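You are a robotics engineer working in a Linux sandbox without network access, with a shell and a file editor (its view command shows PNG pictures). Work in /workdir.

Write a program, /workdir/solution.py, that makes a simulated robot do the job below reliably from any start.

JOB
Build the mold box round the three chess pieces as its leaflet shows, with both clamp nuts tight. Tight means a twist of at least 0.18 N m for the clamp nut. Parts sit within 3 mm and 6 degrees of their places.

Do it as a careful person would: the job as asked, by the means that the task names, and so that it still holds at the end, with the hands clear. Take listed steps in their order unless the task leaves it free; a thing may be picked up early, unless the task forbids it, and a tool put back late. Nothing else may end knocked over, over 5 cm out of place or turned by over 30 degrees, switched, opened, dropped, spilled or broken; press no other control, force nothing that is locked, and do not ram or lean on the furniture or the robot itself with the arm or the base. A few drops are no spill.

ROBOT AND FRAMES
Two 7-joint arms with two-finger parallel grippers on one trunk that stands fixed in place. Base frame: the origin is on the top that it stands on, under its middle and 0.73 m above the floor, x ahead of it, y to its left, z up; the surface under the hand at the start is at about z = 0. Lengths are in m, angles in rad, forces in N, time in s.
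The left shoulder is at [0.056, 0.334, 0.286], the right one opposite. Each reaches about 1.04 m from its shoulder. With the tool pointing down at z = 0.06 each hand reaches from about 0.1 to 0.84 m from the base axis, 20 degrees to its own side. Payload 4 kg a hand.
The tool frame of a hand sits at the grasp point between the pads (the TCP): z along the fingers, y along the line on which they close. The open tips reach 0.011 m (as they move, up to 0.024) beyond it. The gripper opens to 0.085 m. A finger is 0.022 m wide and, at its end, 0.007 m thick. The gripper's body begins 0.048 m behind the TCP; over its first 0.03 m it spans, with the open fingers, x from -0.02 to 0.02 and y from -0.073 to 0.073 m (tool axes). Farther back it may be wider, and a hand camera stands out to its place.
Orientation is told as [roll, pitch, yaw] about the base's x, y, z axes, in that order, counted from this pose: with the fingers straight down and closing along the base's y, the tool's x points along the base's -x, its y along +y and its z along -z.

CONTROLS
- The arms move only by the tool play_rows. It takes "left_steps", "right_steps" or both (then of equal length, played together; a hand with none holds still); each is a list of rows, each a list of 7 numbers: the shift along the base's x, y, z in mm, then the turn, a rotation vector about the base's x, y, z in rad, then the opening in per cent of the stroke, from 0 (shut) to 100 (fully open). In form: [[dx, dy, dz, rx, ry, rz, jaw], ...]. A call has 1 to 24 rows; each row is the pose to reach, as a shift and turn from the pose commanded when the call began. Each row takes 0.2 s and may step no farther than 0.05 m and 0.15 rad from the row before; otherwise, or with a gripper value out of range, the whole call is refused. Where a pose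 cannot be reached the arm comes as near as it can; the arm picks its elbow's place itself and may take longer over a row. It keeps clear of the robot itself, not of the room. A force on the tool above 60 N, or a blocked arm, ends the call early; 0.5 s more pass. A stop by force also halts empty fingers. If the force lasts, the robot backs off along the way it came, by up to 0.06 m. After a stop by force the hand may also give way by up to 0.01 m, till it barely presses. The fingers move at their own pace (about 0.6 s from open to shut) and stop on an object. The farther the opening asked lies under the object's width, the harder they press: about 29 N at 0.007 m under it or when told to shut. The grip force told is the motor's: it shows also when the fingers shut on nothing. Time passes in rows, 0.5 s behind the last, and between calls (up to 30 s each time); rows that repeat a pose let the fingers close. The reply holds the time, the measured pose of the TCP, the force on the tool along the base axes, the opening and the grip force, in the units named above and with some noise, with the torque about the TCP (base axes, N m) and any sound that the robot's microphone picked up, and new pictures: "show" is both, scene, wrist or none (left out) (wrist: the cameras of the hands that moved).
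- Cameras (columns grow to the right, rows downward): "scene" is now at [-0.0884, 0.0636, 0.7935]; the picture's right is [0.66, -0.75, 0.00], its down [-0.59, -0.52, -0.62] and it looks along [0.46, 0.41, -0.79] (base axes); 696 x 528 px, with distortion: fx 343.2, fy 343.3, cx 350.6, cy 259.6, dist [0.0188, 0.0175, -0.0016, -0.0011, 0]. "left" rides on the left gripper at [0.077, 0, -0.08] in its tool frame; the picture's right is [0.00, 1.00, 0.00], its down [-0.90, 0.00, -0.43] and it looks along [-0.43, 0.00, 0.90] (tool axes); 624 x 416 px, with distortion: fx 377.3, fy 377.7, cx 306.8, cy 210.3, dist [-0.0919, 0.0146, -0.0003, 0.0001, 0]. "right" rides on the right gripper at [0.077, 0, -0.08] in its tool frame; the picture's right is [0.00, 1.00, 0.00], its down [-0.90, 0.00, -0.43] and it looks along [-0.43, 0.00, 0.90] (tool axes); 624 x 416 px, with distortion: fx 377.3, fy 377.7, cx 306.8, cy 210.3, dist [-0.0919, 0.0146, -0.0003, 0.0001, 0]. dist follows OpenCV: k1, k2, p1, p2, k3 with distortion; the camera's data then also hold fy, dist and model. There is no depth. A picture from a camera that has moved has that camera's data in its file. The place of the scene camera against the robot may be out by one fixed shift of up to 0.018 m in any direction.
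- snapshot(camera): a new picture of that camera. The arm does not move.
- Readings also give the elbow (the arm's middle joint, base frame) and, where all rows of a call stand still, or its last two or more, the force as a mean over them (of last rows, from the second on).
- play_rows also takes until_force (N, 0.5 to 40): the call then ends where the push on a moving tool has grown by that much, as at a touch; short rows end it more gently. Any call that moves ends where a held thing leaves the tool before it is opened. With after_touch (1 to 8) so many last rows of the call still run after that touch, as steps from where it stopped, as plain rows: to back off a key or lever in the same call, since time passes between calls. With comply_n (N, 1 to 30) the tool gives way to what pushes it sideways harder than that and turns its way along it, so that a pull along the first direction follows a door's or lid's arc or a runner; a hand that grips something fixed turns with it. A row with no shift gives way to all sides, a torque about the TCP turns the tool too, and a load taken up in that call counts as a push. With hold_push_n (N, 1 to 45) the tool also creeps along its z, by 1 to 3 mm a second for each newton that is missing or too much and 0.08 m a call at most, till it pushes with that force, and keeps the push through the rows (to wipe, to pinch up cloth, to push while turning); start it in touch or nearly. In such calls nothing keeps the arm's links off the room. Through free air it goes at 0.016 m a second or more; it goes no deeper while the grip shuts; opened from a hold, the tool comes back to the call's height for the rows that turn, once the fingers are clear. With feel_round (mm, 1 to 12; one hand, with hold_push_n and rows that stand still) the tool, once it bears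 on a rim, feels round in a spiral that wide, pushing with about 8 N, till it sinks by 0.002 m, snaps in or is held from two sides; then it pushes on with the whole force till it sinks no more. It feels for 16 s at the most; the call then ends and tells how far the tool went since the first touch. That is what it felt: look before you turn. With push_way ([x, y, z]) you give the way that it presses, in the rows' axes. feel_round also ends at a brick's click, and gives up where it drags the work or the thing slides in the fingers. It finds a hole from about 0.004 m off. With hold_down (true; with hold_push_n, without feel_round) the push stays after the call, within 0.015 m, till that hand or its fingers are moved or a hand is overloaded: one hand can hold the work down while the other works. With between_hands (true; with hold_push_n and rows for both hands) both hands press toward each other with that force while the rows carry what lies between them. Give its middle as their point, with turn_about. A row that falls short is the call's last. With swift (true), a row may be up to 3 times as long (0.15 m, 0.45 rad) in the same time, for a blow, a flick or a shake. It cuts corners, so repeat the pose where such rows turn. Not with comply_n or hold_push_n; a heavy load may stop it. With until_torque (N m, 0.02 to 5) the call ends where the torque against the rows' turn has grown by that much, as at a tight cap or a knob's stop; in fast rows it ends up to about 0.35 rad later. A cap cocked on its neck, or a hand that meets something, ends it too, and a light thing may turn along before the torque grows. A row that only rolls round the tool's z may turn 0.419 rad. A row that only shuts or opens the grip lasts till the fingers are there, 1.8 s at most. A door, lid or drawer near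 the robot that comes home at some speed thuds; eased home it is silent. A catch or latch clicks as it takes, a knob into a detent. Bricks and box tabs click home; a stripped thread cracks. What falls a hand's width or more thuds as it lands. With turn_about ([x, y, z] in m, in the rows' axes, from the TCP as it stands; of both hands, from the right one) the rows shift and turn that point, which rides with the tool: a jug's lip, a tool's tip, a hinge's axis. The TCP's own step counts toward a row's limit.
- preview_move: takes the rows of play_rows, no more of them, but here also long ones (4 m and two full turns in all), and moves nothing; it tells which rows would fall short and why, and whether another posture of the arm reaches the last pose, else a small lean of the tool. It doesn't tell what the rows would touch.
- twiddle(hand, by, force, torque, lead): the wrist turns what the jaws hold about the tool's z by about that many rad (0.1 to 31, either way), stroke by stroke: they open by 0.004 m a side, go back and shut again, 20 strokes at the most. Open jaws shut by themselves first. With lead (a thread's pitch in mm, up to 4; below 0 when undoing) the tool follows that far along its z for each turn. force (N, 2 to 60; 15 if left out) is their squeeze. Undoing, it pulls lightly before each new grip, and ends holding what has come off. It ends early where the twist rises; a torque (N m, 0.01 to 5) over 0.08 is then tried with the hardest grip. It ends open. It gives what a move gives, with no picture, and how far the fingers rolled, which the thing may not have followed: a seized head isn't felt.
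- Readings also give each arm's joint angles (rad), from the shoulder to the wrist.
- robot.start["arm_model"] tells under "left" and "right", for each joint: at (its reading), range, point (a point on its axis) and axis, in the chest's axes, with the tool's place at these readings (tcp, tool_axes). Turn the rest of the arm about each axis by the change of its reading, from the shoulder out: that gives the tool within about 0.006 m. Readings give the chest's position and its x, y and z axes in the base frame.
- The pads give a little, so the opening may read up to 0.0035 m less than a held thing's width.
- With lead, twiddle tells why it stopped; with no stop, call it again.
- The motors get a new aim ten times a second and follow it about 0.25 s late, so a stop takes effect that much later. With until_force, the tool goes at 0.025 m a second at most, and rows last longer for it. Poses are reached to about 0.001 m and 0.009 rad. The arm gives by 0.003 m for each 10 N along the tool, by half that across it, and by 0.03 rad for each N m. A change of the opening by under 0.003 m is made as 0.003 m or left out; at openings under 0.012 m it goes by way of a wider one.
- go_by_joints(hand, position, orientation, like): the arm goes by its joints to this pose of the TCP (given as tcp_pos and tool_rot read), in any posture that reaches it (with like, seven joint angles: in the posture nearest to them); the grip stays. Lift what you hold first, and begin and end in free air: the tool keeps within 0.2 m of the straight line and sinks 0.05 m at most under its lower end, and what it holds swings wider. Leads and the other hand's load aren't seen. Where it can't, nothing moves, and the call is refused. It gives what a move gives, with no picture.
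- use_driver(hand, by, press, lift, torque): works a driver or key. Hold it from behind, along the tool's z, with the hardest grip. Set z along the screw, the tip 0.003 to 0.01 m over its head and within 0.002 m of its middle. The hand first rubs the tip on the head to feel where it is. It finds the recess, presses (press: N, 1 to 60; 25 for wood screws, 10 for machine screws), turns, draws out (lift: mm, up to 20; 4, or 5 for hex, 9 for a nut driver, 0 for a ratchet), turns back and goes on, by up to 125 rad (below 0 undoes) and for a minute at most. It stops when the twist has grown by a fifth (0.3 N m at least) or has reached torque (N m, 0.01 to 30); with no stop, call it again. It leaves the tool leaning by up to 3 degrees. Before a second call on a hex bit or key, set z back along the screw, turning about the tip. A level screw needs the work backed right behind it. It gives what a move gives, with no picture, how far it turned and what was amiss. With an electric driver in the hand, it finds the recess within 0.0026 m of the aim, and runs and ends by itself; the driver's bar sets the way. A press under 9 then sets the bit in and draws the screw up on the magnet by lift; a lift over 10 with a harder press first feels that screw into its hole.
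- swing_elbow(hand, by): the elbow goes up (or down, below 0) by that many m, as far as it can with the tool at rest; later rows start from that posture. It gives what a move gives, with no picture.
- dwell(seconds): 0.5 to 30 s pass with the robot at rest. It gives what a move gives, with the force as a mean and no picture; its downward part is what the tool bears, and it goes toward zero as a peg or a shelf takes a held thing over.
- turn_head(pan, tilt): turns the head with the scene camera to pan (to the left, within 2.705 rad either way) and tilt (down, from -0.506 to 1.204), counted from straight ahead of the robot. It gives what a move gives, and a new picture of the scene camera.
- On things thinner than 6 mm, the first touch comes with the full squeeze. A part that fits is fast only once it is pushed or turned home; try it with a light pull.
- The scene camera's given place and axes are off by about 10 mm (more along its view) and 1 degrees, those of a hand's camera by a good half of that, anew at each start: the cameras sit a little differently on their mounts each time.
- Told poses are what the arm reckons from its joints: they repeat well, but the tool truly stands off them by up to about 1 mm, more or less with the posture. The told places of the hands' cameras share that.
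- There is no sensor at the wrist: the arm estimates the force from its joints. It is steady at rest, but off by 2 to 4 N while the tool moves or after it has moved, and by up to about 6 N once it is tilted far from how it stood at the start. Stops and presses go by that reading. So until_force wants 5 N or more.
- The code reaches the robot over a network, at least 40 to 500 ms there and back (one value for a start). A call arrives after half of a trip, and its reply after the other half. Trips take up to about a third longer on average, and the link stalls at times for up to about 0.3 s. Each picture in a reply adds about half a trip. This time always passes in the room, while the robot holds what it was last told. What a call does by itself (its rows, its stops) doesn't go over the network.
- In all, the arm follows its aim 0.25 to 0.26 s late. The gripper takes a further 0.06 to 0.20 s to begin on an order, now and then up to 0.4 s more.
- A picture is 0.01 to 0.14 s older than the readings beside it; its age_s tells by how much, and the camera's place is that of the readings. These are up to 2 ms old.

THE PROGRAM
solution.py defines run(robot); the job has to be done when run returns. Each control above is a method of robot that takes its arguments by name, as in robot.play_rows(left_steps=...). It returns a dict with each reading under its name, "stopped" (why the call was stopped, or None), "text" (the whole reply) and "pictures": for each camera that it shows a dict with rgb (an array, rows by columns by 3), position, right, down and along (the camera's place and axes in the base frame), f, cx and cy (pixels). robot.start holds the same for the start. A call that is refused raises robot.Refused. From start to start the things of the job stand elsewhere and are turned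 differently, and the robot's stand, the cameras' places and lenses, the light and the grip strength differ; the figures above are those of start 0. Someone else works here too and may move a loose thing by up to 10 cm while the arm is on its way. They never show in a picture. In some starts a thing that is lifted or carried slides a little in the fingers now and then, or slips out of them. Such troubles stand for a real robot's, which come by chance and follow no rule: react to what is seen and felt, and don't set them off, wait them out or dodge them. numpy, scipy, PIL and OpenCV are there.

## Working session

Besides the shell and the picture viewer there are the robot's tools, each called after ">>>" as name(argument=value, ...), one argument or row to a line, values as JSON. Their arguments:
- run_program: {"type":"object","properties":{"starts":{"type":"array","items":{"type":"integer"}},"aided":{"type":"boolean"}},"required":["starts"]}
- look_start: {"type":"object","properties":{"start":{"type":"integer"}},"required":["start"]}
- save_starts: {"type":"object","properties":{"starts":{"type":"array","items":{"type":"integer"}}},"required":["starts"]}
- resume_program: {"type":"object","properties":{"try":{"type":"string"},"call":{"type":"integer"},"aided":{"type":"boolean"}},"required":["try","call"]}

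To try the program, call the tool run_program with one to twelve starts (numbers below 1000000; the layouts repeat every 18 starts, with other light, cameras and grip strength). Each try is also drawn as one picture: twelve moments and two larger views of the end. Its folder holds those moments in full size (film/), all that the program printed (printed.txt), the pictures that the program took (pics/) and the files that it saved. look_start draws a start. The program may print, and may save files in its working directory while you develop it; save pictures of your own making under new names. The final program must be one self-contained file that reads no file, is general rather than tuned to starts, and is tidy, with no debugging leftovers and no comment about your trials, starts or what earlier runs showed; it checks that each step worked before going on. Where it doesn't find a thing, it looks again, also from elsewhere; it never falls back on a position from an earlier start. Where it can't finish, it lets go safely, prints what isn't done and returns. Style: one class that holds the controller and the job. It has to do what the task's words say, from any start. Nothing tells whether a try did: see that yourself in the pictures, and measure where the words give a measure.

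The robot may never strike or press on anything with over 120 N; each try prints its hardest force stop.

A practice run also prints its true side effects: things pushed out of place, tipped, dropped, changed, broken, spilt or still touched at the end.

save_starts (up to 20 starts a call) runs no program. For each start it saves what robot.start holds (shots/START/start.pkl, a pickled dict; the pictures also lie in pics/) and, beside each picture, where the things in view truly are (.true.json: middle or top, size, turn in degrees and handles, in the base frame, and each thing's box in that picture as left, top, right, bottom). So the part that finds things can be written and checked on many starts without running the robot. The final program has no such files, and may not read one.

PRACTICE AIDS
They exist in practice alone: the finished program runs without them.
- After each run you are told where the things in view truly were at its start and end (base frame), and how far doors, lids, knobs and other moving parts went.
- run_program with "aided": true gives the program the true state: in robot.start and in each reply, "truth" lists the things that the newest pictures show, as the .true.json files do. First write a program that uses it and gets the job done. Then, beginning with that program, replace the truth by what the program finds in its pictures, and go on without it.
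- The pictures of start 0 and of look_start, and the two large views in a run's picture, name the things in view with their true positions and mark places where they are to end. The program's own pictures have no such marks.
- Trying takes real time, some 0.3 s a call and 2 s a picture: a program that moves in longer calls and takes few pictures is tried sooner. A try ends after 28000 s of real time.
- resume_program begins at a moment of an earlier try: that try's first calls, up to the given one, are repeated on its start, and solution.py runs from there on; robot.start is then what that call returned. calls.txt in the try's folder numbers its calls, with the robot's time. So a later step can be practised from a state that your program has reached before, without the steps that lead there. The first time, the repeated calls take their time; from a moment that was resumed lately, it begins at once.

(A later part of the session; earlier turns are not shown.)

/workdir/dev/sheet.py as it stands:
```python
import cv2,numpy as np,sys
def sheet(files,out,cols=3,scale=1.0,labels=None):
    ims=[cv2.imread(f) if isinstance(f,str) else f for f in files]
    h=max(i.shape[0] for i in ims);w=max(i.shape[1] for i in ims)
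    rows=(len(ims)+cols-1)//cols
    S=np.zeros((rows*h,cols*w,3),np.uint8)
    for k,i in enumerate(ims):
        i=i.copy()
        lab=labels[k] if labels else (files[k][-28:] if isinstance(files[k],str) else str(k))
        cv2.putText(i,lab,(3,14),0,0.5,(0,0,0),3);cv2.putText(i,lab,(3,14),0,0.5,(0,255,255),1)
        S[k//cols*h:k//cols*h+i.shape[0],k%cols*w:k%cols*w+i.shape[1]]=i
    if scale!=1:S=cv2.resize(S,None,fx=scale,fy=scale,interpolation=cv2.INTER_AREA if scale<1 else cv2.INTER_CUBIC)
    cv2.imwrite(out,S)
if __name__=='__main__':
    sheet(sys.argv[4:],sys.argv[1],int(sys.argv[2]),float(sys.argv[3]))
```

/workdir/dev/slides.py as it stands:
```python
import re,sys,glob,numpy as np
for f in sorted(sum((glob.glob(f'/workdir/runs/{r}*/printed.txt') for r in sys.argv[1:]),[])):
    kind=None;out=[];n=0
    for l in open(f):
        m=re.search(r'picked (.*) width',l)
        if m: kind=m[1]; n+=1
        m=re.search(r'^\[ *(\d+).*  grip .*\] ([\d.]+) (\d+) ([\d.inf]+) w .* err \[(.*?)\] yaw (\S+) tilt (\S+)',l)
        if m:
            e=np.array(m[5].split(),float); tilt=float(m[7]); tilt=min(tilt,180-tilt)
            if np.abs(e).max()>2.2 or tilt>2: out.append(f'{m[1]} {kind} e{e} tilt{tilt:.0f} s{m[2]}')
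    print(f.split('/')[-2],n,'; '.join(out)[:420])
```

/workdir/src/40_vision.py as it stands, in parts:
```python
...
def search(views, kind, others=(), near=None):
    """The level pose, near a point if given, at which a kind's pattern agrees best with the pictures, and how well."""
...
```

View /workdir/v/a.jpg

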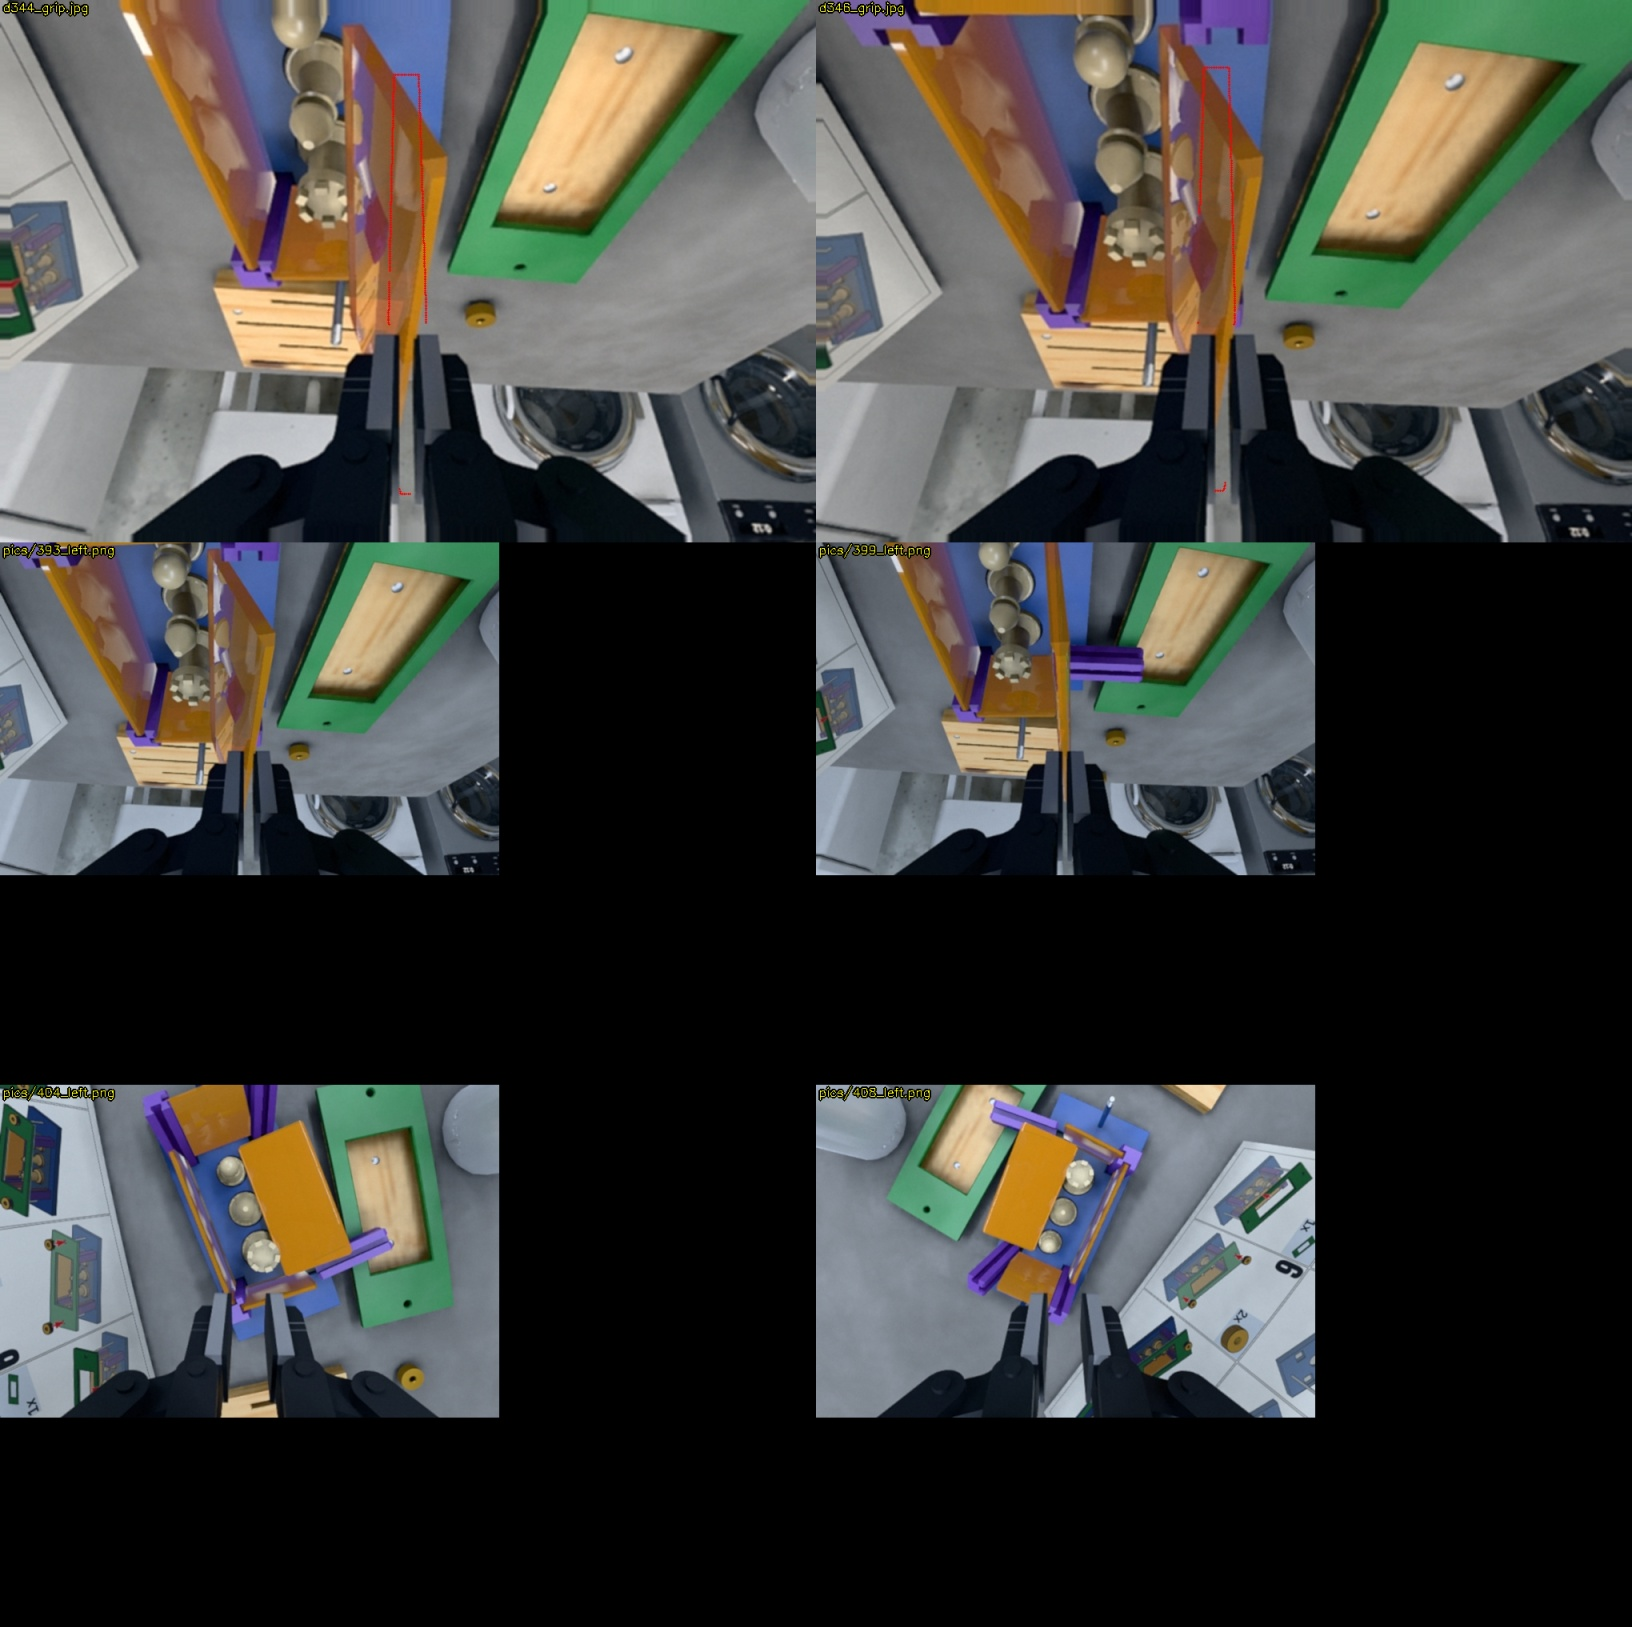

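```bash
cd /workdir; python3 dev/slides.py 029 026 02[0-5] 01; cat src/20_models.py | sed -n 60,233p
```

```text
010_start7 1 
011_start7 1 
012_start0 7 
012_start6 16 
013_start1 2 97 bishop e[-2.5  1.3 -0.3] tilt0 s0.92
013_start15 1 
013_start2 14 
013_start3 8 
013_start4 15 311 long wall e[ 0.6 -0.2  2.9] tilt1 s0.97; 341 frame e[-0.6 -0.8  0. ] tilt7 s0.98
013_start5 14 70 rook e[-0.7  0.6  8.9] tilt0 s0.63; 76 rook e[-0.6  2.5  6.4] tilt0 s0.82; 78 rook e[-0.4  0.3  8.2] tilt0 s0.7; 84 rook e[-1.3  2.3  5.6] tilt1 s0.87; 86 rook e[-0.1 -0.4  7.8] tilt1 s0.66; 93 rook e[-0.   2.6  5. ] tilt1 s0.95
014_start10 10 
014_start11 7 
014_start12 10 
014_start13 8 
014_start14 8 
014_start7 10 
014_start8 6 
014_start9 0 
015_start5 0 
016_start5 0 
017_start16 16 
017_start17 13 67 rook e[-2.3  0.7 -0.5] tilt1 s0.9
017_start19 0 
017_start20 11 323 rook e[ 1.9  0.6 -1.2] tilt5 s0.83
017_start21 13 93 bishop e[ -0.3   0.3 -10.4] tilt0 s0.94
017_start23 13 
017_start24 16 
017_start27 13 
017_start31 6 106 bishop e[-0.1  1.4  5.2] tilt0 s0.74; 112 bishop e[-0.1  0.9  3.1] tilt0 s0.79; 114 bishop e[ 0.5 -1.4 -7.1] tilt1 s0.88
017_start33 13 
018_start16 0 
019_start16 0 
020_start16 0 
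021_start16 0 
022_start16 0 
023_start0 0 
023_start1 0 
023_start16 0 
023_start2 0 
023_start3 0 
023_start5 0 
023_start6 0 
023_start7 0 
024_start16 0 
026_start36 8 
026_start37 7 
026_start38 18 420 long wall e[-0.7 -0.5  3.8] tilt0 s0.96; 422 long wall e[-1.3 -0.4  2.9] tilt0 s0.99
026_start39 1 
026_start40 11 
026_start41 16 
026_start43 17 
026_start44 22 697 post e[ 0.1 -0.2 -2.6] tilt5 s1.0; 705 post e[ 0.9  1.  -4. ] tilt10 s1.0; 707 post e[ 1.6  0.7 -4.2] tilt2 s0.91; 776 post e[-1.2 -1.7 -0.3] tilt4 s0.99; 784 post e[-0.7 -1.3  0.3] tilt4 s0.98; 817 post e[-1.1 -1.5 -0.9] tilt7 s0.96; 825 post e[-1.1 -1.6 -0.1] tilt3 s0.92; 857 post e[-2.4 -2.2 -1.6] tilt11 s0.93; 865 post e[-1.2 -1.4  0.7] tilt6 s0.78
026_start49 6 116 rook e[ -0.1   0.1 -12.1] tilt0 s0.86
026_start51 13 386 post e[-0.4  1.  -1.6] tilt5 s0.98
029_start72 18 341 short wall e[ 1.2 -1.1  3.8] tilt0 s0.86; 343 short wall e[ 1.5 -1.4  2.5] tilt1 s0.75; 404 long wall e[ 0.1 -1.2  5.9] tilt0 s0.93; 406 long wall e[-0.3 -0.5  5.6] tilt1 s0.98
029_start73 18 155 bishop e[1.2 2.4 4. ] tilt0 s0.72
029_start75 16 68 rook e[ 0.7 -0.7  6.4] tilt0 s0.92; 74 rook e[-0.6  3.1  4.9] tilt0 s0.95; 76 rook e[0.7 0.3 5.6] tilt0 s0.88; 82 rook e[-1.   2.3  4.4] tilt1 s0.94; 84 rook e[ 1.5 -1.6  5.4] tilt0 s0.88; 108 rook e[ 1.2 -2.5 -0.5] tilt0 s0.7; 126 bishop e[0.5 2.4 5. ] tilt1 s0.64; 267 short wall e[2.  0.2 6.4] tilt0 s0.85; 269 short wall e[ 2.4 -0.5  6.3] tilt0 s0.73; 328 long wall e[-0.8 -0.4  3.5] tilt0 s0.87; 330 long wall e[
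029_start76 17 
029_start78 16 
029_start80 2 
029_start81 14 
029_start82 14 
029_start83 14 89 bishop e[ -0.7   0.8 -12.2] tilt0 s0.81
029_start84 14 107 bishop e[ -0.1  -0.6 -12.4] tilt0 s0.76
029_start85 13 87 bishop e[-0.5 -1.9 -9.4] tilt0 s0.78; 344 long wall e[-8.3 -3.9 23.3] tilt19 s0.09; 346 long wall e[-6.7 -4.5 23.4] tilt19 s0.1
029_start87 1 81 rook e[-0.6  0.4  5.6] tilt0 s0.81; 87 rook e[2.1 1.7 3.7] tilt1 s0.94; 89 rook e[-0.2  0.   6.7] tilt0 s0.82

def piece_mesh(*profile):
    return solid(turned(profile, sides=20), colour=IVORY)


def pattern_of(face, half, cell, window=(0, 0)):
    """Points in and round a rectangular face, weighed to tell how well a colour fills just that face."""
    grid = np.dstack(np.meshgrid(*(np.arange(step / 2 - h - 3 * cell[0], h + 3 * cell[0], step)
                                   for h, step in zip(half, cell)))).reshape(-1, 2)
    inside = (np.abs(grid) < half).all(1) & ~(np.abs(grid) < window).all(1)
    points = carry(face, np.c_[grid, np.zeros(len(grid))] / 1000)
    points[:, 2] = np.maximum(points[:, 2].round(4), 0)
    return SimpleNamespace(points=points, cell=cell[0] / 1000,
                           weights=(inside / inside.sum() - ~inside / (~inside).sum()) / 2)


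def hold_of(point, width, deep, corner=(), across=(0, 0, 0), poor=0.0):
    """A place where the pads close on a part, `width` apart, along y as turned by `across`.

    The point lies so `deep` behind the middle of the pads' tips, or so far within a `corner` of the pads.
    """
    bites = [(depth, 0) for depth in deep] + [(depth, side * (11 - depth)) for depth in corner for side in (-1, 1)]
    return SimpleNamespace(point=np.array(point) / 1000, width=width / 1000, bites=np.array(bites) / 1000,
                           across=turn(np.radians(across)), poor=poor + abs(point[0]) / 125)


def kind_of(mesh, holds=(), spins=1, turns=1, flip=None, stances=(), twists=(), room=18, floor=-np.inf,
            pattern=None, hull=None, face=None, spacing=3):
    """A kind of thing and how it is handled.

    spins: ways round its z that the holds repeat; turns: ways round that it fits its seat;
    flip: a level axis about which it may be turned over; stances: other turns in which it stays put;
    twists: turns about its z that the pads may give it as they shut;
    room: extra opening of the fingers; floor: the least height of their tips;
    hull: the room that it may take; face: the rim that is plain to see from above.
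    """
    low, high = mesh.points.min(0), mesh.points.max(0)
    middle = (low + high) / 2
    sides = [np.eye(4)] + ([turned_over(np.eye(4), middle, flip)] if flip else [])

    def ways(count):
        return np.array([side @ flat_pose(0, 0, 0, 2 * np.pi * k / count) for side in sides for k in range(count)])

    return SimpleNamespace(
        mesh=mesh, cloud=surface_points(hull or mesh, spacing / 1000), colour=mesh.colours[0], pattern=pattern,
        face=face or mesh, middle=middle, half=(high - low) / 2, box=(middle[None], (high - low)[None] / 2),
        holds=holds, spins=ways(spins), turns=ways(turns), room=room / 1000, floor=floor / 1000,
        stances=[turn(np.radians(stance)) for stance in ((0, 0, 0), *stances)], twists=np.radians((0, *twists)))


def piece_kind(mesh, height, width, **more):
    return kind_of(mesh, [hold_of((0, 0, height), width, [11], [5.5])], ROUND, ROUND, stances=[(0, 100, 0)], **more)


def wall_kind(half, edges):
    """A wall is held by its faces; one that lies flat is taken by two of its edges."""
    holds = [hold_of((0, 0, 45), 5, [9]), hold_of((0, 0, 54), 5, [6], poor=0.5)]
    holds += [hold_of(point, width, [], [3, 1.4], across, 1.5) for point, width, across in edges]
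    return kind_of(wall_mesh(half), holds, 2, 2, (0, 1, 0), [(0, 90, 0), (90, 0, 0)])


def ring_mesh(z, outer, inner):
    return solid(*(turned([(z - 0.1, radius), (z + 0.1, radius)], sides=24) for radius in (outer, inner)), colour=SHINY)


ROUND = 24
ROOK_STEM = ((0, 18), (7, 18), (8, 17), (12, 10.8), (36, 9.5), (36.2, 13.5))
NUT_BORE = ((0, 4), (1.5, 3), (12.5, 3), (14, 4))
NUT_BODY, NUT_BOSS = (0, 0, 0.009), ring_mesh(0.1, 7, 3.8)
LEAFLET_FACE = pose_of((0, 0.067, 0.1325), turn((np.arctan2(265, 134), 0, 0)))
KINDS = {
    "base": kind_of(base_mesh(), spacing=4, pattern=pattern_of(flat_pose(0, 0, BASE_TOP / 1000), (118, 54), (6, 6))),
    "rack": kind_of(block(72, 75.5, 0, RACK_TOP, colour=WOOD), spacing=5,
                    pattern=pattern_of(flat_pose(0, 0, RACK_TOP / 1000), (72, 75), (6, 6))),
    "rest": kind_of(block(112, 48, 0, 5, colour=WOOD), spacing=5),
    "leaflet": kind_of(leaflet_mesh(2), hull=leaflet_mesh(193), spacing=12,
                       pattern=pattern_of(LEAFLET_FACE, (210, 148), (12, 24))),
    "rook": piece_kind(piece_mesh(*ROOK_STEM, (44, 13.5), (47, 12)), 41, 27, face=joined(
        piece_mesh(*ROOK_STEM, (40, 13.5)), solid(turned([(40, 14), (49, 14)]), colour=BLACK))),
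    "bishop": piece_kind(piece_mesh((0, 15.5), (7, 15.5), (8, 14.5), (12, 9.6), (33.2, 4.8), (33.4, 8.9),
                                    (35, 8.9), (35.2, 4.5), (40.6, 8.4), (43.6, 8.4), (55, 1.8)), 37, 18),
    "pawn": piece_kind(piece_mesh((0, 13), (7, 13), (8, 12), (12, 8.4), (27.2, 4.4), (27.4, 8.9), (29, 8.9),
                                  (29.2, 4), (31.8, 6.6), (34.7, 7.8), (38.1, 7.8), (41, 6.6), (43.2, 4.2),
                                  (44.4, 1.4)), 31, 18),
    "post": kind_of(post_mesh(), [hold_of((0, 0, 57), 20, [12], [5.5]), hold_of((0, 0, 40), 20, [], [5.5])],
                    4, 1, (1, 1, 0), twists=(-15, 15)),
    "long wall": wall_kind(62.5, [((x, 0, 31), 62, (90, 0, 0)) for x in (0, -25, 25)]),
    "short wall": wall_kind(30.5, [((0, 0, z), 61, (0, 0, 90)) for z in (36, 46)]
                            + [((x, 0, 31), 62, (90, 0, 0)) for x in (0, 15)]),
    "frame": kind_of(frame_mesh(), [hold_of((x, 40, 4), 16, [7], [5.5, 3]) for x in (0, -22, 22, -40, 40)],
                     2, 2, (0, 1, 0), room=16, floor=-5,
                     pattern=pattern_of(flat_pose(0, 0, 0.02), (116, 48), (5, 5), (64, 32))),
    "nut": kind_of(solid(turned([(0, 7), (4, 7), (4.1, 13), (14, 13)], sides=24), turned(NUT_BORE, sides=12),
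                         colour=YELLOW), [hold_of(np.multiply(NUT_BODY, 1000), 26, [4.5], [5.5, 3])], ROUND, ROUND,
                   stances=[(0, 90, 0)], room=16, face=ring_mesh(13.9, 12.9, 3.8)),
}
SMALL_PARTS = {PURPLE: ("post",), IVORY: ("rook", "bishop", "pawn", "nut")}
PARTS = {**SMALL_PARTS, ORANGE: ("short wall", "long wall"), GREEN: ("frame",)}


def thing_of(kind, pose, astray=False):
    """A thing in the room. `seen_from` is the distance of the look that placed it; a part astray has fallen over."""
    return SimpleNamespace(kind=kind, pose=pose, astray=astray, seen_from=np.inf, sure=False, doubts=0)


def all_but(things, some):
    return [thing for thing in things if not any(thing is other for other in some)]


def mesh_on(pose, things):
    """One mesh of several things, in the frame of a pose."""
    return joined(*(moved(KINDS[thing.kind].mesh, inverse(pose) @ thing.pose) for thing in things))


def body_of(thing):
    return KINDS[thing.kind].mesh, thing.pose


def face_of(part):
    return KINDS[part.kind].mesh if part.astray else KINDS[part.kind].face


def middle_of(thing):
    return carry(thing.pose, KINDS[thing.kind].middle)


def height_of(kind, pose):
    """The heights of a kind's lowest and highest points at a pose."""
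    heights = carry(pose, kind.mesh.points)[:, 2]
    return heights.min(), heights.max()


def resting(kind, rotation, at):
    """The pose at which a kind, turned so, rests with its middle over a point."""
    pose = pose_of(-rotation @ kind.middle, rotation)
    return shifted(pose, np.asarray(at) - UP * height_of(kind, pose)[0])


def grounded(kind, pose):
    """The pose put down on the table where it nearly touches that."""
    low = height_of(kind, pose)[0]
    return shifted(pose, -UP * low) if low < 0.002 else pose


def place_of(kind, holder, pose, depth=0.0, stop=0.0, astray=False):
    """A place for a part, at a pose on a holder. It meets its guide `depth` above that and is let go at `stop`."""
    return SimpleNamespace(kind=kind, holder=holder, pose=pose, depth=depth, stop=stop, astray=astray, part=None,
                           threaded=kind == "nut" and stop > 0)


def pose_at(place):
    return place.holder.pose @ place.pose


def leaflet_seats(base):
    """The places on the mold base, in the order of the leaflet's steps."""
    def seat(kind, x, y, z, quarter_turns, mouth, stop=None):
        return place_of(kind, base, flat_pose(x / 1000, y / 1000, z / 1000, quarter_turns * np.pi / 2),
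                        (mouth - z) / 1000, ((stop or z) - z) / 1000)

    return ([seat(kind, x, 0, POCKET_FLOOR, 0, BASE_TOP) for kind, (x, _) in POCKETS.items()]
            + [seat("post", a * SOCKET_X, b * SOCKET_Y, SOCKET_FLOOR, k, BASE_TOP) for k, (a, b) in enumerate(CORNERS)]
            + [seat("short wall", x, 0, BASE_TOP, 1, WALL_TOP - 1, WALL_RELEASE) for x in (-SOCKET_X, SOCKET_X)]
            + [seat("long wall", 0, y, BASE_TOP, 0, WALL_TOP - 1, WALL_RELEASE) for y in (-SOCKET_Y, SOCKET_Y)]
            + [seat("frame", 0, 0, WALL_TOP, 0, STUD_TOP)]
            + [seat("nut", x, 0, FRAME_TOP, 0, STUD_TOP, THREAD_TOP) for x in (-STUD_X, STUD_X)])


def rack_places(rack, name, stance):
    """The slots of the rack that take a wall in this stance."""
    kind = KINDS[name]
    return [place_of(name, rack, resting(kind, stance, (0, y / 1000, RACK_FLOOR / 1000)),
                     (RACK_TOP - RACK_FLOOR) / 1000, astray=stance[2, 2] < 0.9)
            for other, y in RACK_SLOTS if np.abs(stance[0]) @ kind.half < KINDS[other].half[0] + 0.001]
```

```bash
cd /workdir; for s in 80 87; do grep -E "SETTLE|plan |examined" runs/029_start$s/printed.txt | tail -7 | cut -c1-200; ls runs/029_start$s/pics/*.png | tail -5; ls runs/029_start$s/state* | tail -8| xargs -n1 basename | tr '\n' ' '; done; cat dev/t43.py; cat src/30_arm.py | sed -n 1,90p
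```

```text
[170 t438 c54 w430] plan NONE
[182 t468 c55 w454] SETTLE bishop [307.3 -38.4  16.8] [ 106.8  -47.1 -163.8] astray err [ 0.4  0.2 -0.6] yaw -107 tilt 101
[182 t468 c55 w454] examined ['bishop'] [ 0.298 -0.021  0.02 ]
[182 t468 c61 w463] plan NONE
[193 t496 c62 w486] SETTLE bishop [307.6 -38.4  16.9] [ 113.5  -60.  -171.7] astray err [ 0.5  0.2 -0.6] yaw -107 tilt 101
[193 t496 c62 w486] examined ['bishop'] [ 0.297 -0.02   0.02 ]
[193 t496 c67 w492] plan NONE
runs/029_start80/pics/221_left.png
runs/029_start80/pics/223_left.png
runs/029_start80/pics/225_left.png
runs/029_start80/pics/227_left.png
runs/029_start80/pics/230_left.png
state_150.pkl state_159.pkl state_161.pkl state_170.pkl state_173.pkl state_182.pkl state_184.pkl state_193.pkl [149 t394 c58 w442] plan NONE
[165 t443 c62 w483] SETTLE bishop [ 193.5 -345.7    0.1] [  -0.1    0.3 -148.5]  err [ 0.5 -0.7 -0.5] yaw -19 tilt 0
[165 t443 c62 w483] examined ['bishop'] [ 0.194 -0.348  0.02 ]
[165 t443 c72 w497] plan NONE
[180 t492 c77 w541] SETTLE bishop [ 193.3 -345.8    0.1] [ 0.1  0.4 23.7]  err [ 0.3 -0.8 -0.5] yaw 154 tilt 0
[180 t492 c77 w541] examined ['bishop'] [ 0.195 -0.348  0.02 ]
[180 t492 c88 w553] plan NONE
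runs/029_start87/pics/205_right.png
runs/029_start87/pics/207_right.png
runs/029_start87/pics/210_right.png
runs/029_start87/pics/213_right.png
runs/029_start87/pics/218_right.png
state_115.pkl state_133.pkl state_136.pkl state_149.pkl state_152.pkl state_165.pkl state_168.pkl state_180.pkl from lib import *
from t26 import say
J=job_of('026_start49',217)
J.active='right'; J.parked['left']=job_of('026_start49',224).parked['left']; J.readings=job_of('026_start49',224).readings
part=J.loose('post')[0]; seats=[s for s in J.seats if s.kind=='post' and not s.part]
t=time.time(); p=J.plan_for([part],seats); print(say(J,p),time.time()-t)
goal=J.hover_over(KINDS['post'],part.pose,p.grasp,p.width); J.jaws['right']=0.038
t=time.time(); r=J.find_route('right',goal); print(r and len(r),time.time()-t)
for run,n in (('026_start44',398),('026_start51',119),('026_start36',247),('026_start40',321)):
    J=job_of(run,n); seats=[s for s in J.seats if not s.part]; seats=[s for s in seats if s.kind==seats[0].kind]
    part=[q for q in J.loose(seats[0].kind) if q.astray][0]; J.things=all_but(J.things,[part]); J.settle(part.kind,part.pose); part=J.things[-1]
    t=time.time(); p=J.plan_for([part],seats); print(run,show(part.pose),say(J,p),time.time()-t)


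# ----------------------------------------------------------------------------
# Gripper and arm
# ----------------------------------------------------------------------------

HANDS = ("left", "right")
STROKE = 0.085
CAMERA_AT = np.array([0.077, 0.0, -0.08])
CAMERA_LOOKS = np.array([-0.43, 0.0, 0.903])


def tip_reach(opening):
    """How far the finger tips stand beyond the TCP."""
    return np.sqrt(0.0575 ** 2 - (opening / 2 - 0.0057) ** 2) - 0.033


def gripper_boxes(opening):
    """The gripper as boxes (middle, half size) in the tool frame; the fingers come first."""
    inner, tip = opening * 500, tip_reach(opening) * 1000
    finger = [(11, inner, inner + 7.5, tip - 38, tip), (8, inner + 7, inner + 14, tip - 40, tip - 9),
              (14, inner, inner + 32, tip - 58, tip - 38)]
    spans = [(-x, x, side * a, side * b, low, high) for x, a, b, low, high in finger for side in (-1, 1)]
    spans += [(-20, 20, -max(66, inner + 32), max(66, inner + 32), -95, min(tip - 58, -40)),
              (-45, 45, -45, 45, -330, -80), (-62, -38, -18, 18, -112, -68),
              (40, 104, -20, 20, -115, -70), (40, 95, -48, 48, -162, -132)]
    spans = np.array(spans).reshape(-1, 3, 2) / 1000
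    return spans.mean(2), np.abs(np.diff(spans)[..., 0]) / 2


def finger_mesh(opening):
    middles, halves = (1000 * array[:6] for array in gripper_boxes(opening))
    return joined(*(block(h[0] + 1, h[1] + 0.5, m[2] - h[2], m[2] + h[2] + 1, m[0], m[1], colour=BLACK)
                    for m, h in zip(middles, halves)))


def box_gap(pose, boxes, cloud, within=0.04):
    """The least distance, up to `within`, between points and boxes that ride on a pose."""
    middles, halves = boxes
    points = carry(inverse(pose), cloud)
    near = (points > (middles - halves).min(0) - within) & (points < (middles + halves).max(0) + within)
    beyond = np.abs(points[near.all(1)][:, None] - middles) - halves
    gaps = np.linalg.norm(np.maximum(beyond, 0), axis=2) + np.minimum(beyond.max(2), 0)
    return gaps.min(initial=within)


def lowest(pose, boxes):
    middles, halves = boxes
    return (carry(pose, middles)[:, 2] - halves @ np.abs(pose[2, :3])).min()


def tool_rotation(yaw, pitch=0.0, roll=0.0):
    return Rotation.from_euler("xyz", (roll, pitch, yaw)).as_matrix() @ TOOL_DOWN


def tool_angles(pose):
    """Roll, pitch and yaw as the robot tells them."""
    return Rotation.from_matrix(pose[:3, :3] @ TOOL_DOWN).as_euler("xyz")


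def arm_of(model, chest):
    points = carry(chest, model["point"])
    axes = np.array(model["axis"]) @ chest[:3, :3].T
    tool = chest @ pose_of(model["tcp"], Rotation.from_matrix(np.array(model["tool_axes"]).T).as_matrix())
    return SimpleNamespace(at=np.array(model["at"]), limits=np.array(model["range"]), points=points,
                           axes=axes / np.linalg.norm(axes, axis=1)[:, None], tool=tool, shoulder=points[1])


def chain(arm, joints):
    """A point on each joint's axis, these axes, and the tool's pose."""
    rotation, shift, points, axes = np.eye(3), np.zeros(3), [], []
    for point, axis, angle in zip(arm.points, arm.axes, joints - arm.at):
        points.append(rotation @ point + shift)
        axes.append(rotation @ axis)
        rotation = rotation @ turn(axis * angle)
        shift = points[-1] - rotation @ point
    return np.array(points), np.array(axes), pose_of(shift, rotation) @ arm.tool


def follow(arm, joints, pose, rounds, mobility=np.ones(7)):
    """The joints that reach a pose by the least motion, or None."""
    for _ in range(rounds):
        points, axes, tool = chain(arm, joints)
        error = np.r_[pose[:3, 3] - tool[:3, 3], cv2.Rodrigues(pose[:3, :3] @ tool[:3, :3].T)[0][:, 0]]
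        if np.abs(error).max() < 0.001:
            return joints
        jacobian = np.c_[np.cross(axes, tool[:3, 3] - points), axes].T * mobility
        step = jacobian.T @ np.linalg.solve(jacobian @ jacobian.T + 1e-4 * np.eye(6), error)
        joints = joints + step * min(1, 0.6 / np.abs(step).max())
    return None
```

```bash
cd /workdir; python3 dev/sheet.py v/a.jpg 3 0.8 runs/029_start80/pics/22[357]_left.png runs/029_start87/pics/{207,210,213}_right.png; sed -n 90,209p src/30_arm.py; grep -E "leaflet" runs/029_start87/printed.txt | tail -2 | cut -c1-200;  grep -E "measure bishop|approached" runs/029_start87/printed.txt | cut -c1-200
```

```text
    return None


def slack(arm, joints):
    """How far the joints are from their ends; a nearly straight elbow counts as an end."""
    if joints is None:
        return -1.0
    return min((joints - arm.limits[:, 0]).min(), (arm.limits[:, 1] - joints).min(), (joints[3] - 0.2) / 2)


def upright_posture(arm, pose):
    """The joints for a pose with the elbow up, or None."""
    wrist = pose[:3, 3] - pose[:3, 2] * np.linalg.norm(arm.points[5] - arm.tool[:3, 3]) - arm.shoulder
    if not 0.235 < np.linalg.norm(wrist) < 0.735:
        return None
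    bearing, way = np.arctan2(wrist[1], wrist[0]), np.sign(arm.axes[0, 2])
    seed = [way * bearing, 0.6, 0, 1.6, 0, 0.95, np.pi - way * (bearing - tool_angles(pose)[2])]
    joints = follow(arm, np.array(seed), pose, 25, np.array([1, 1, 0, 1, 1, 1, 1]))
    return None if joints is None else (joints + np.pi) % (2 * np.pi) - np.pi


def route(start, goal, height, extra_turn, pivot=None):
    """Poses up to a height, across (straight, or round a pivot) and down to the goal."""
    first, last = tool_angles(start), tool_angles(goal)
    last[2] = first[2] + (last[2] - first[2] + np.pi) % (2 * np.pi) - np.pi + extra_turn
    a, b = (np.r_[pose[:2, 3], max(height, pose[2, 3])] for pose in (start, goal))
    path = line(start, pose_of(a, start[:3, :3]))
    count = int(max(np.linalg.norm(b - a) / 0.012, np.abs(last - first).max() / 0.06)) + 1
    for t in np.arange(1, count + 1) / count:
        at = a + t * (b - a)
        if pivot is not None:
            u, v = (complex(*(end[:2] - pivot[:2])) for end in (a, b))
            spot = np.exp(np.log(u) + t * (np.log(v) - np.log(u)))
            at[:2] = pivot[:2] + [spot.real, spot.imag]
        path.append(pose_of(at, tool_rotation(*(first + t * (last - first))[::-1])))
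    return path + line(path[-1], goal)[1:]


def between(a, b, t):
    rotation = turn(t * turn_vector(b[:3, :3] @ a[:3, :3].T)) @ a[:3, :3]
    return pose_of(a[:3, 3] + t * (b[:3, 3] - a[:3, 3]), rotation)


def step_between(a, b):
    """The shift and the turn from one pose to another, in base axes."""
    return np.r_[b[:3, 3] - a[:3, 3], turn_vector(b[:3, :3] @ a[:3, :3].T)]


def line(start, goal):
    step = step_between(start, goal)
    count = int(max(np.linalg.norm(step[:3]) / 0.012, np.linalg.norm(step[3:]) / 0.06)) + 1
    return [between(start, goal, t) for t in np.arange(count + 1) / count]


def paced(path, stride, eased):
    """One pose per row along a path, at most `stride` m and 0.125 rad apart."""
    steps = np.array([step_between(a, b) for a, b in zip(path, path[1:])])
    cost = np.maximum(np.linalg.norm(steps[:, :3], axis=1) / stride, np.linalg.norm(steps[:, 3:], axis=1) / 0.125)
    marks = np.r_[0, np.cumsum(cost + 1e-6)]
    speeds = np.ones(int(np.ceil(marks[-1])))
    if eased:
        speeds = np.r_[0.4, speeds, 0.4]
    places = np.interp(np.cumsum(speeds) / speeds.sum() * marks[-1], marks, np.arange(len(path)))
    lows = np.minimum(places.astype(int), len(path) - 2)
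    return [between(path[k], path[k + 1], at - k) for k, at in zip(lows, places)]


def rod(a, b, radius):
    """Points on a rod with round ends."""
    k = np.arange(100) + 0.5
    ring = np.sqrt(1 - (1 - k / 50) ** 2)
    ball = radius * np.c_[ring * np.cos(2.4 * k), ring * np.sin(2.4 * k), 1 - k / 50]
    return (np.linspace(a, b, int(np.linalg.norm(np.subtract(a, b)) / 0.03) + 2)[:, None] + ball).reshape(-1, 3)


def trunk_cloud(arms):
    """Points on the trunk, the mast and the arms' columns."""
    return np.vstack([rod((0, 0, 0), (0, 0, 0.3), 0.055), rod((-0.05, 0, 0.3), (-0.05, 0, 0.8), 0.04)]
                     + [rod(arm.points[0] * [1, 1, 0], arm.shoulder, 0.064) for arm in arms])


def trunk_bodies(arms):
    """The parts of the robot that stand on the table and can hide things."""
    feet = [(0, 0, 100)] + [(*1000 * arm.points[0, :2], 350) for arm in arms]
    return [(solid(turned([(0, 50), (top, 50)], x, y, 12), colour=WHITE), np.eye(4)) for x, y, top in feet]


def aimed_tool(target, distance, yaw, slant):
    """The tool's pose when its camera has the target a little above the middle of its picture."""
    sight = np.array([-0.3, 0.0, 0.954])
    rotation = tool_rotation(yaw, 0.305 - slant)
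    return pose_of(target - rotation @ (distance * sight + CAMERA_AT), rotation)


@cache
def grasps_of(name):
    """All ways to hold a kind: the tool's poses in its frame, the widths held, how poor each is, and the boxes."""
    kind, found = KINDS[name], {}
    for hold, roll, flip in product(kind.holds, np.radians(np.arange(0, 360, 10)), (0, np.pi)):
        rotation, boxes = hold.across @ tool_rotation(0, roll) @ turn((0, 0, flip)), gripper_boxes(hold.width)
        for depth, side in hold.bites:
            pose = pose_of(hold.point - rotation @ (side, 0, tip_reach(hold.width) - depth), rotation)
            if box_gap(pose, boxes, kind.cloud) > -0.0012 and lowest(pose, boxes) > kind.floor:
                poor = hold.poor + (0.75 - 80 * depth if side else 0)
                for spun in kind.spins @ pose:
                    found[(spun.round(4) + 0.0).tobytes()] = (spun, hold.width, poor, *boxes)
    poses, widths, poor, middles, halves = map(np.array, zip(*found.values()))
    return SimpleNamespace(poses=poses, widths=widths, poor=poor, middles=middles, halves=halves)


def leans_of(grasps, pose, floor, most_lean, most_cant):
    """For a part at a pose: how far the tool leans in each grasp, and infinite where it would be too low or too flat.

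    The cant is the slope of the line on which the fingers close.
    """
    rows = pose[2] @ grasps.poses
    lows = (grasps.middles @ rows[:, :3, None] - grasps.halves @ np.abs(rows[:, :3, None]))[..., 0] + rows[:, 3:]
    lean, cant = np.arccos(np.clip(-rows[:, 2], -1, 1)), np.abs(rows[:, 1])
    fine = (lean < most_lean) & (cant < most_cant) & (lows[:, :4].min(1) > floor + 0.0004) & (lows[:, 4:].min(1) > 0.006)
    return np.where(fine, lean + 2 * cant, np.inf)
[ 36 t103 c7 w92]    leaflet [ 425.6 -191.2   -0. ] [ -3.2  -0.5 178.9] False err [ 0.7  0.1 -6.1] yaw -0 tilt 0
[ 48 t125 c14 w123]    leaflet [ 425.1 -200.1    1.1] [ -3.1  -0.6 179. ] False err [ 0.7 -8.7 -4.8] yaw 0 tilt 0
[ 51 t132 c16 w131] approached rook [0.297 0.16 ] 0.54 right lean 0/0 w27 -> base [ 0.469 -0.07   0.011] tilt 0
[ 71 t182 c19 w174] approached rook [0.373 0.183] 0.67 left lean 0/0 w27 -> base [ 0.47  -0.07   0.011] tilt 0
[105 t277 c27 w301] measure bishop True [ 153.8 -286.8    0. ] [-0. -0. -0.] err [-1.2 -0.8 -0.5] yaw 101 tilt 0
[105 t277 c29 w303] approached bishop [ 0.154 -0.287] 4.23 left lean 40/40 w18 -> base [ 0.428 -0.067  0.011] tilt 0
```

View /workdir/v/a.jpg

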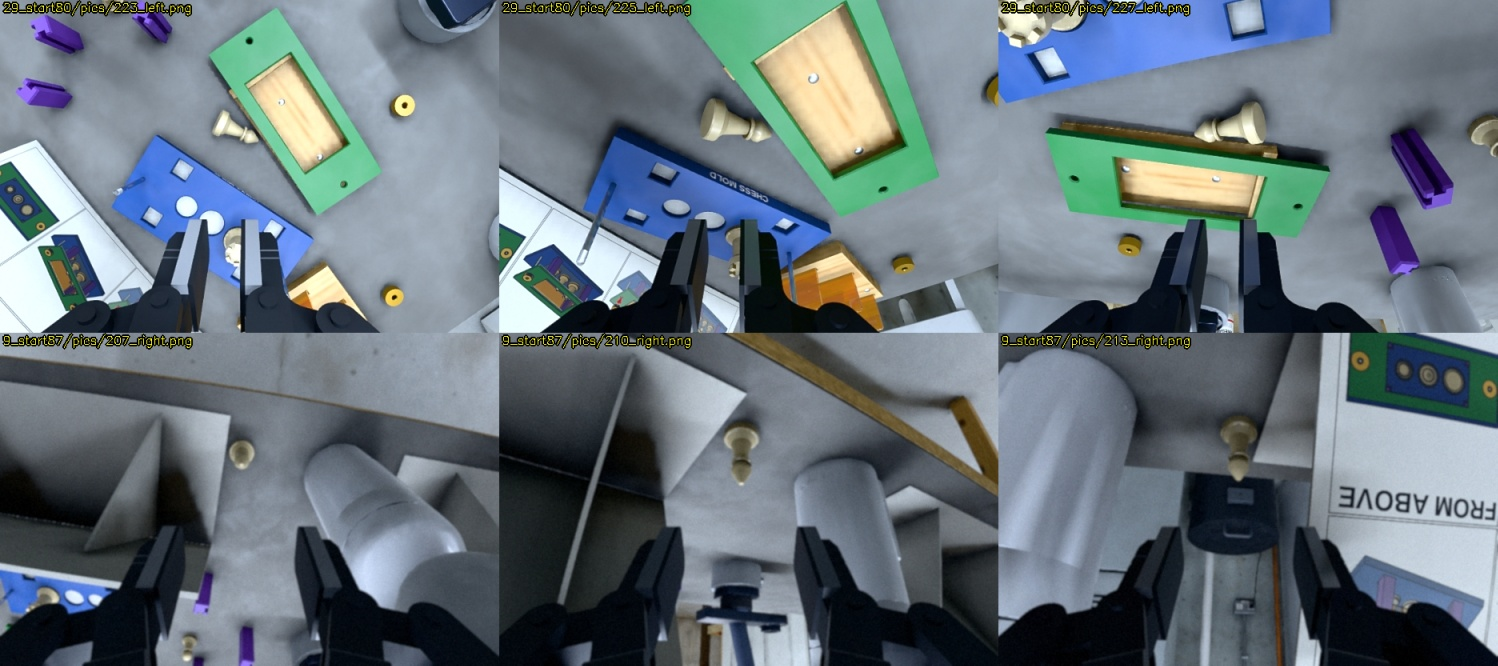

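```bash
cd /workdir; python3 - <<'E'
import re,glob
for f in sorted(glob.glob('runs/0[12]*/printed.txt')):
    L=open(f).read().split('\n')
    for i,l in enumerate(L):
        if 'slipped out' in l and 'TROUBLE' in l and not any('DROPPED' in x for x in L[i-4:i]):
            prev=[x for x in L[:i] if re.search(r'picked|shows|travel|grip ',x)][-1]
            st=[x for x in L[i-3:i] if 'stopped play' in x]
            m=st and re.search(r'row (\d+).*\[(.*?)\] \[',st[-1])
            print(f.split('/')[1], l[:5], l.split("'")[1][4:14], '| after', prev[:5], prev.split('] ')[1].split()[0], m and (m[1],m[2]))
E
```

```text
017_start16 [ 91  rook slipp | after [ 90  picked ('5', '0.3337, 0.3646, 0.1665')
017_start16 [296  long wall  | after [293  shows ('6', '0.3772, 0.6949, 0.1282')
017_start20 [505  long wall  | after [504  picked ('5', '0.3684, 0.2694, 0.1818')
017_start23 [244  long wall  | after [241  shows ('5', '0.3756, 0.3234, 0.125')
017_start33 [234  long wall  | after [231  shows ('6', '0.6445, -0.0741, 0.1292')
026_start38 [215  short wall | after [212  shows ('6', '0.3749, 0.3838, 0.123')
026_start38 [398  long wall  | after [395  shows ('11', '0.3734, 0.3446, 0.1723')
026_start44 [307  long wall  | after [304  shows ('6', '0.3734, 0.3246, 0.128')
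026_start51 [107  pawn slipp | after [104  shows ('6', '0.234, 0.012, 0.1004')
029_start80 [102  bishop sli | after [ 99  shows ('7', '0.3668, -0.1274, 0.1193')
029_start81 [ 84  rook slipp | after [ 81  shows ('7', '0.4918, -0.2253, 0.0992')
029_start85 [185  post slipp | after [184  picked ('9', '0.1947, 0.1521, 0.1397')
029_start85 [206  post slipp | after [203  shows ('9', '0.1208, 0.1435, 0.1299')
029_start85 [353  long wall  | after [346  grip ('5', '0.2927, 0.3595, 0.2013')
```

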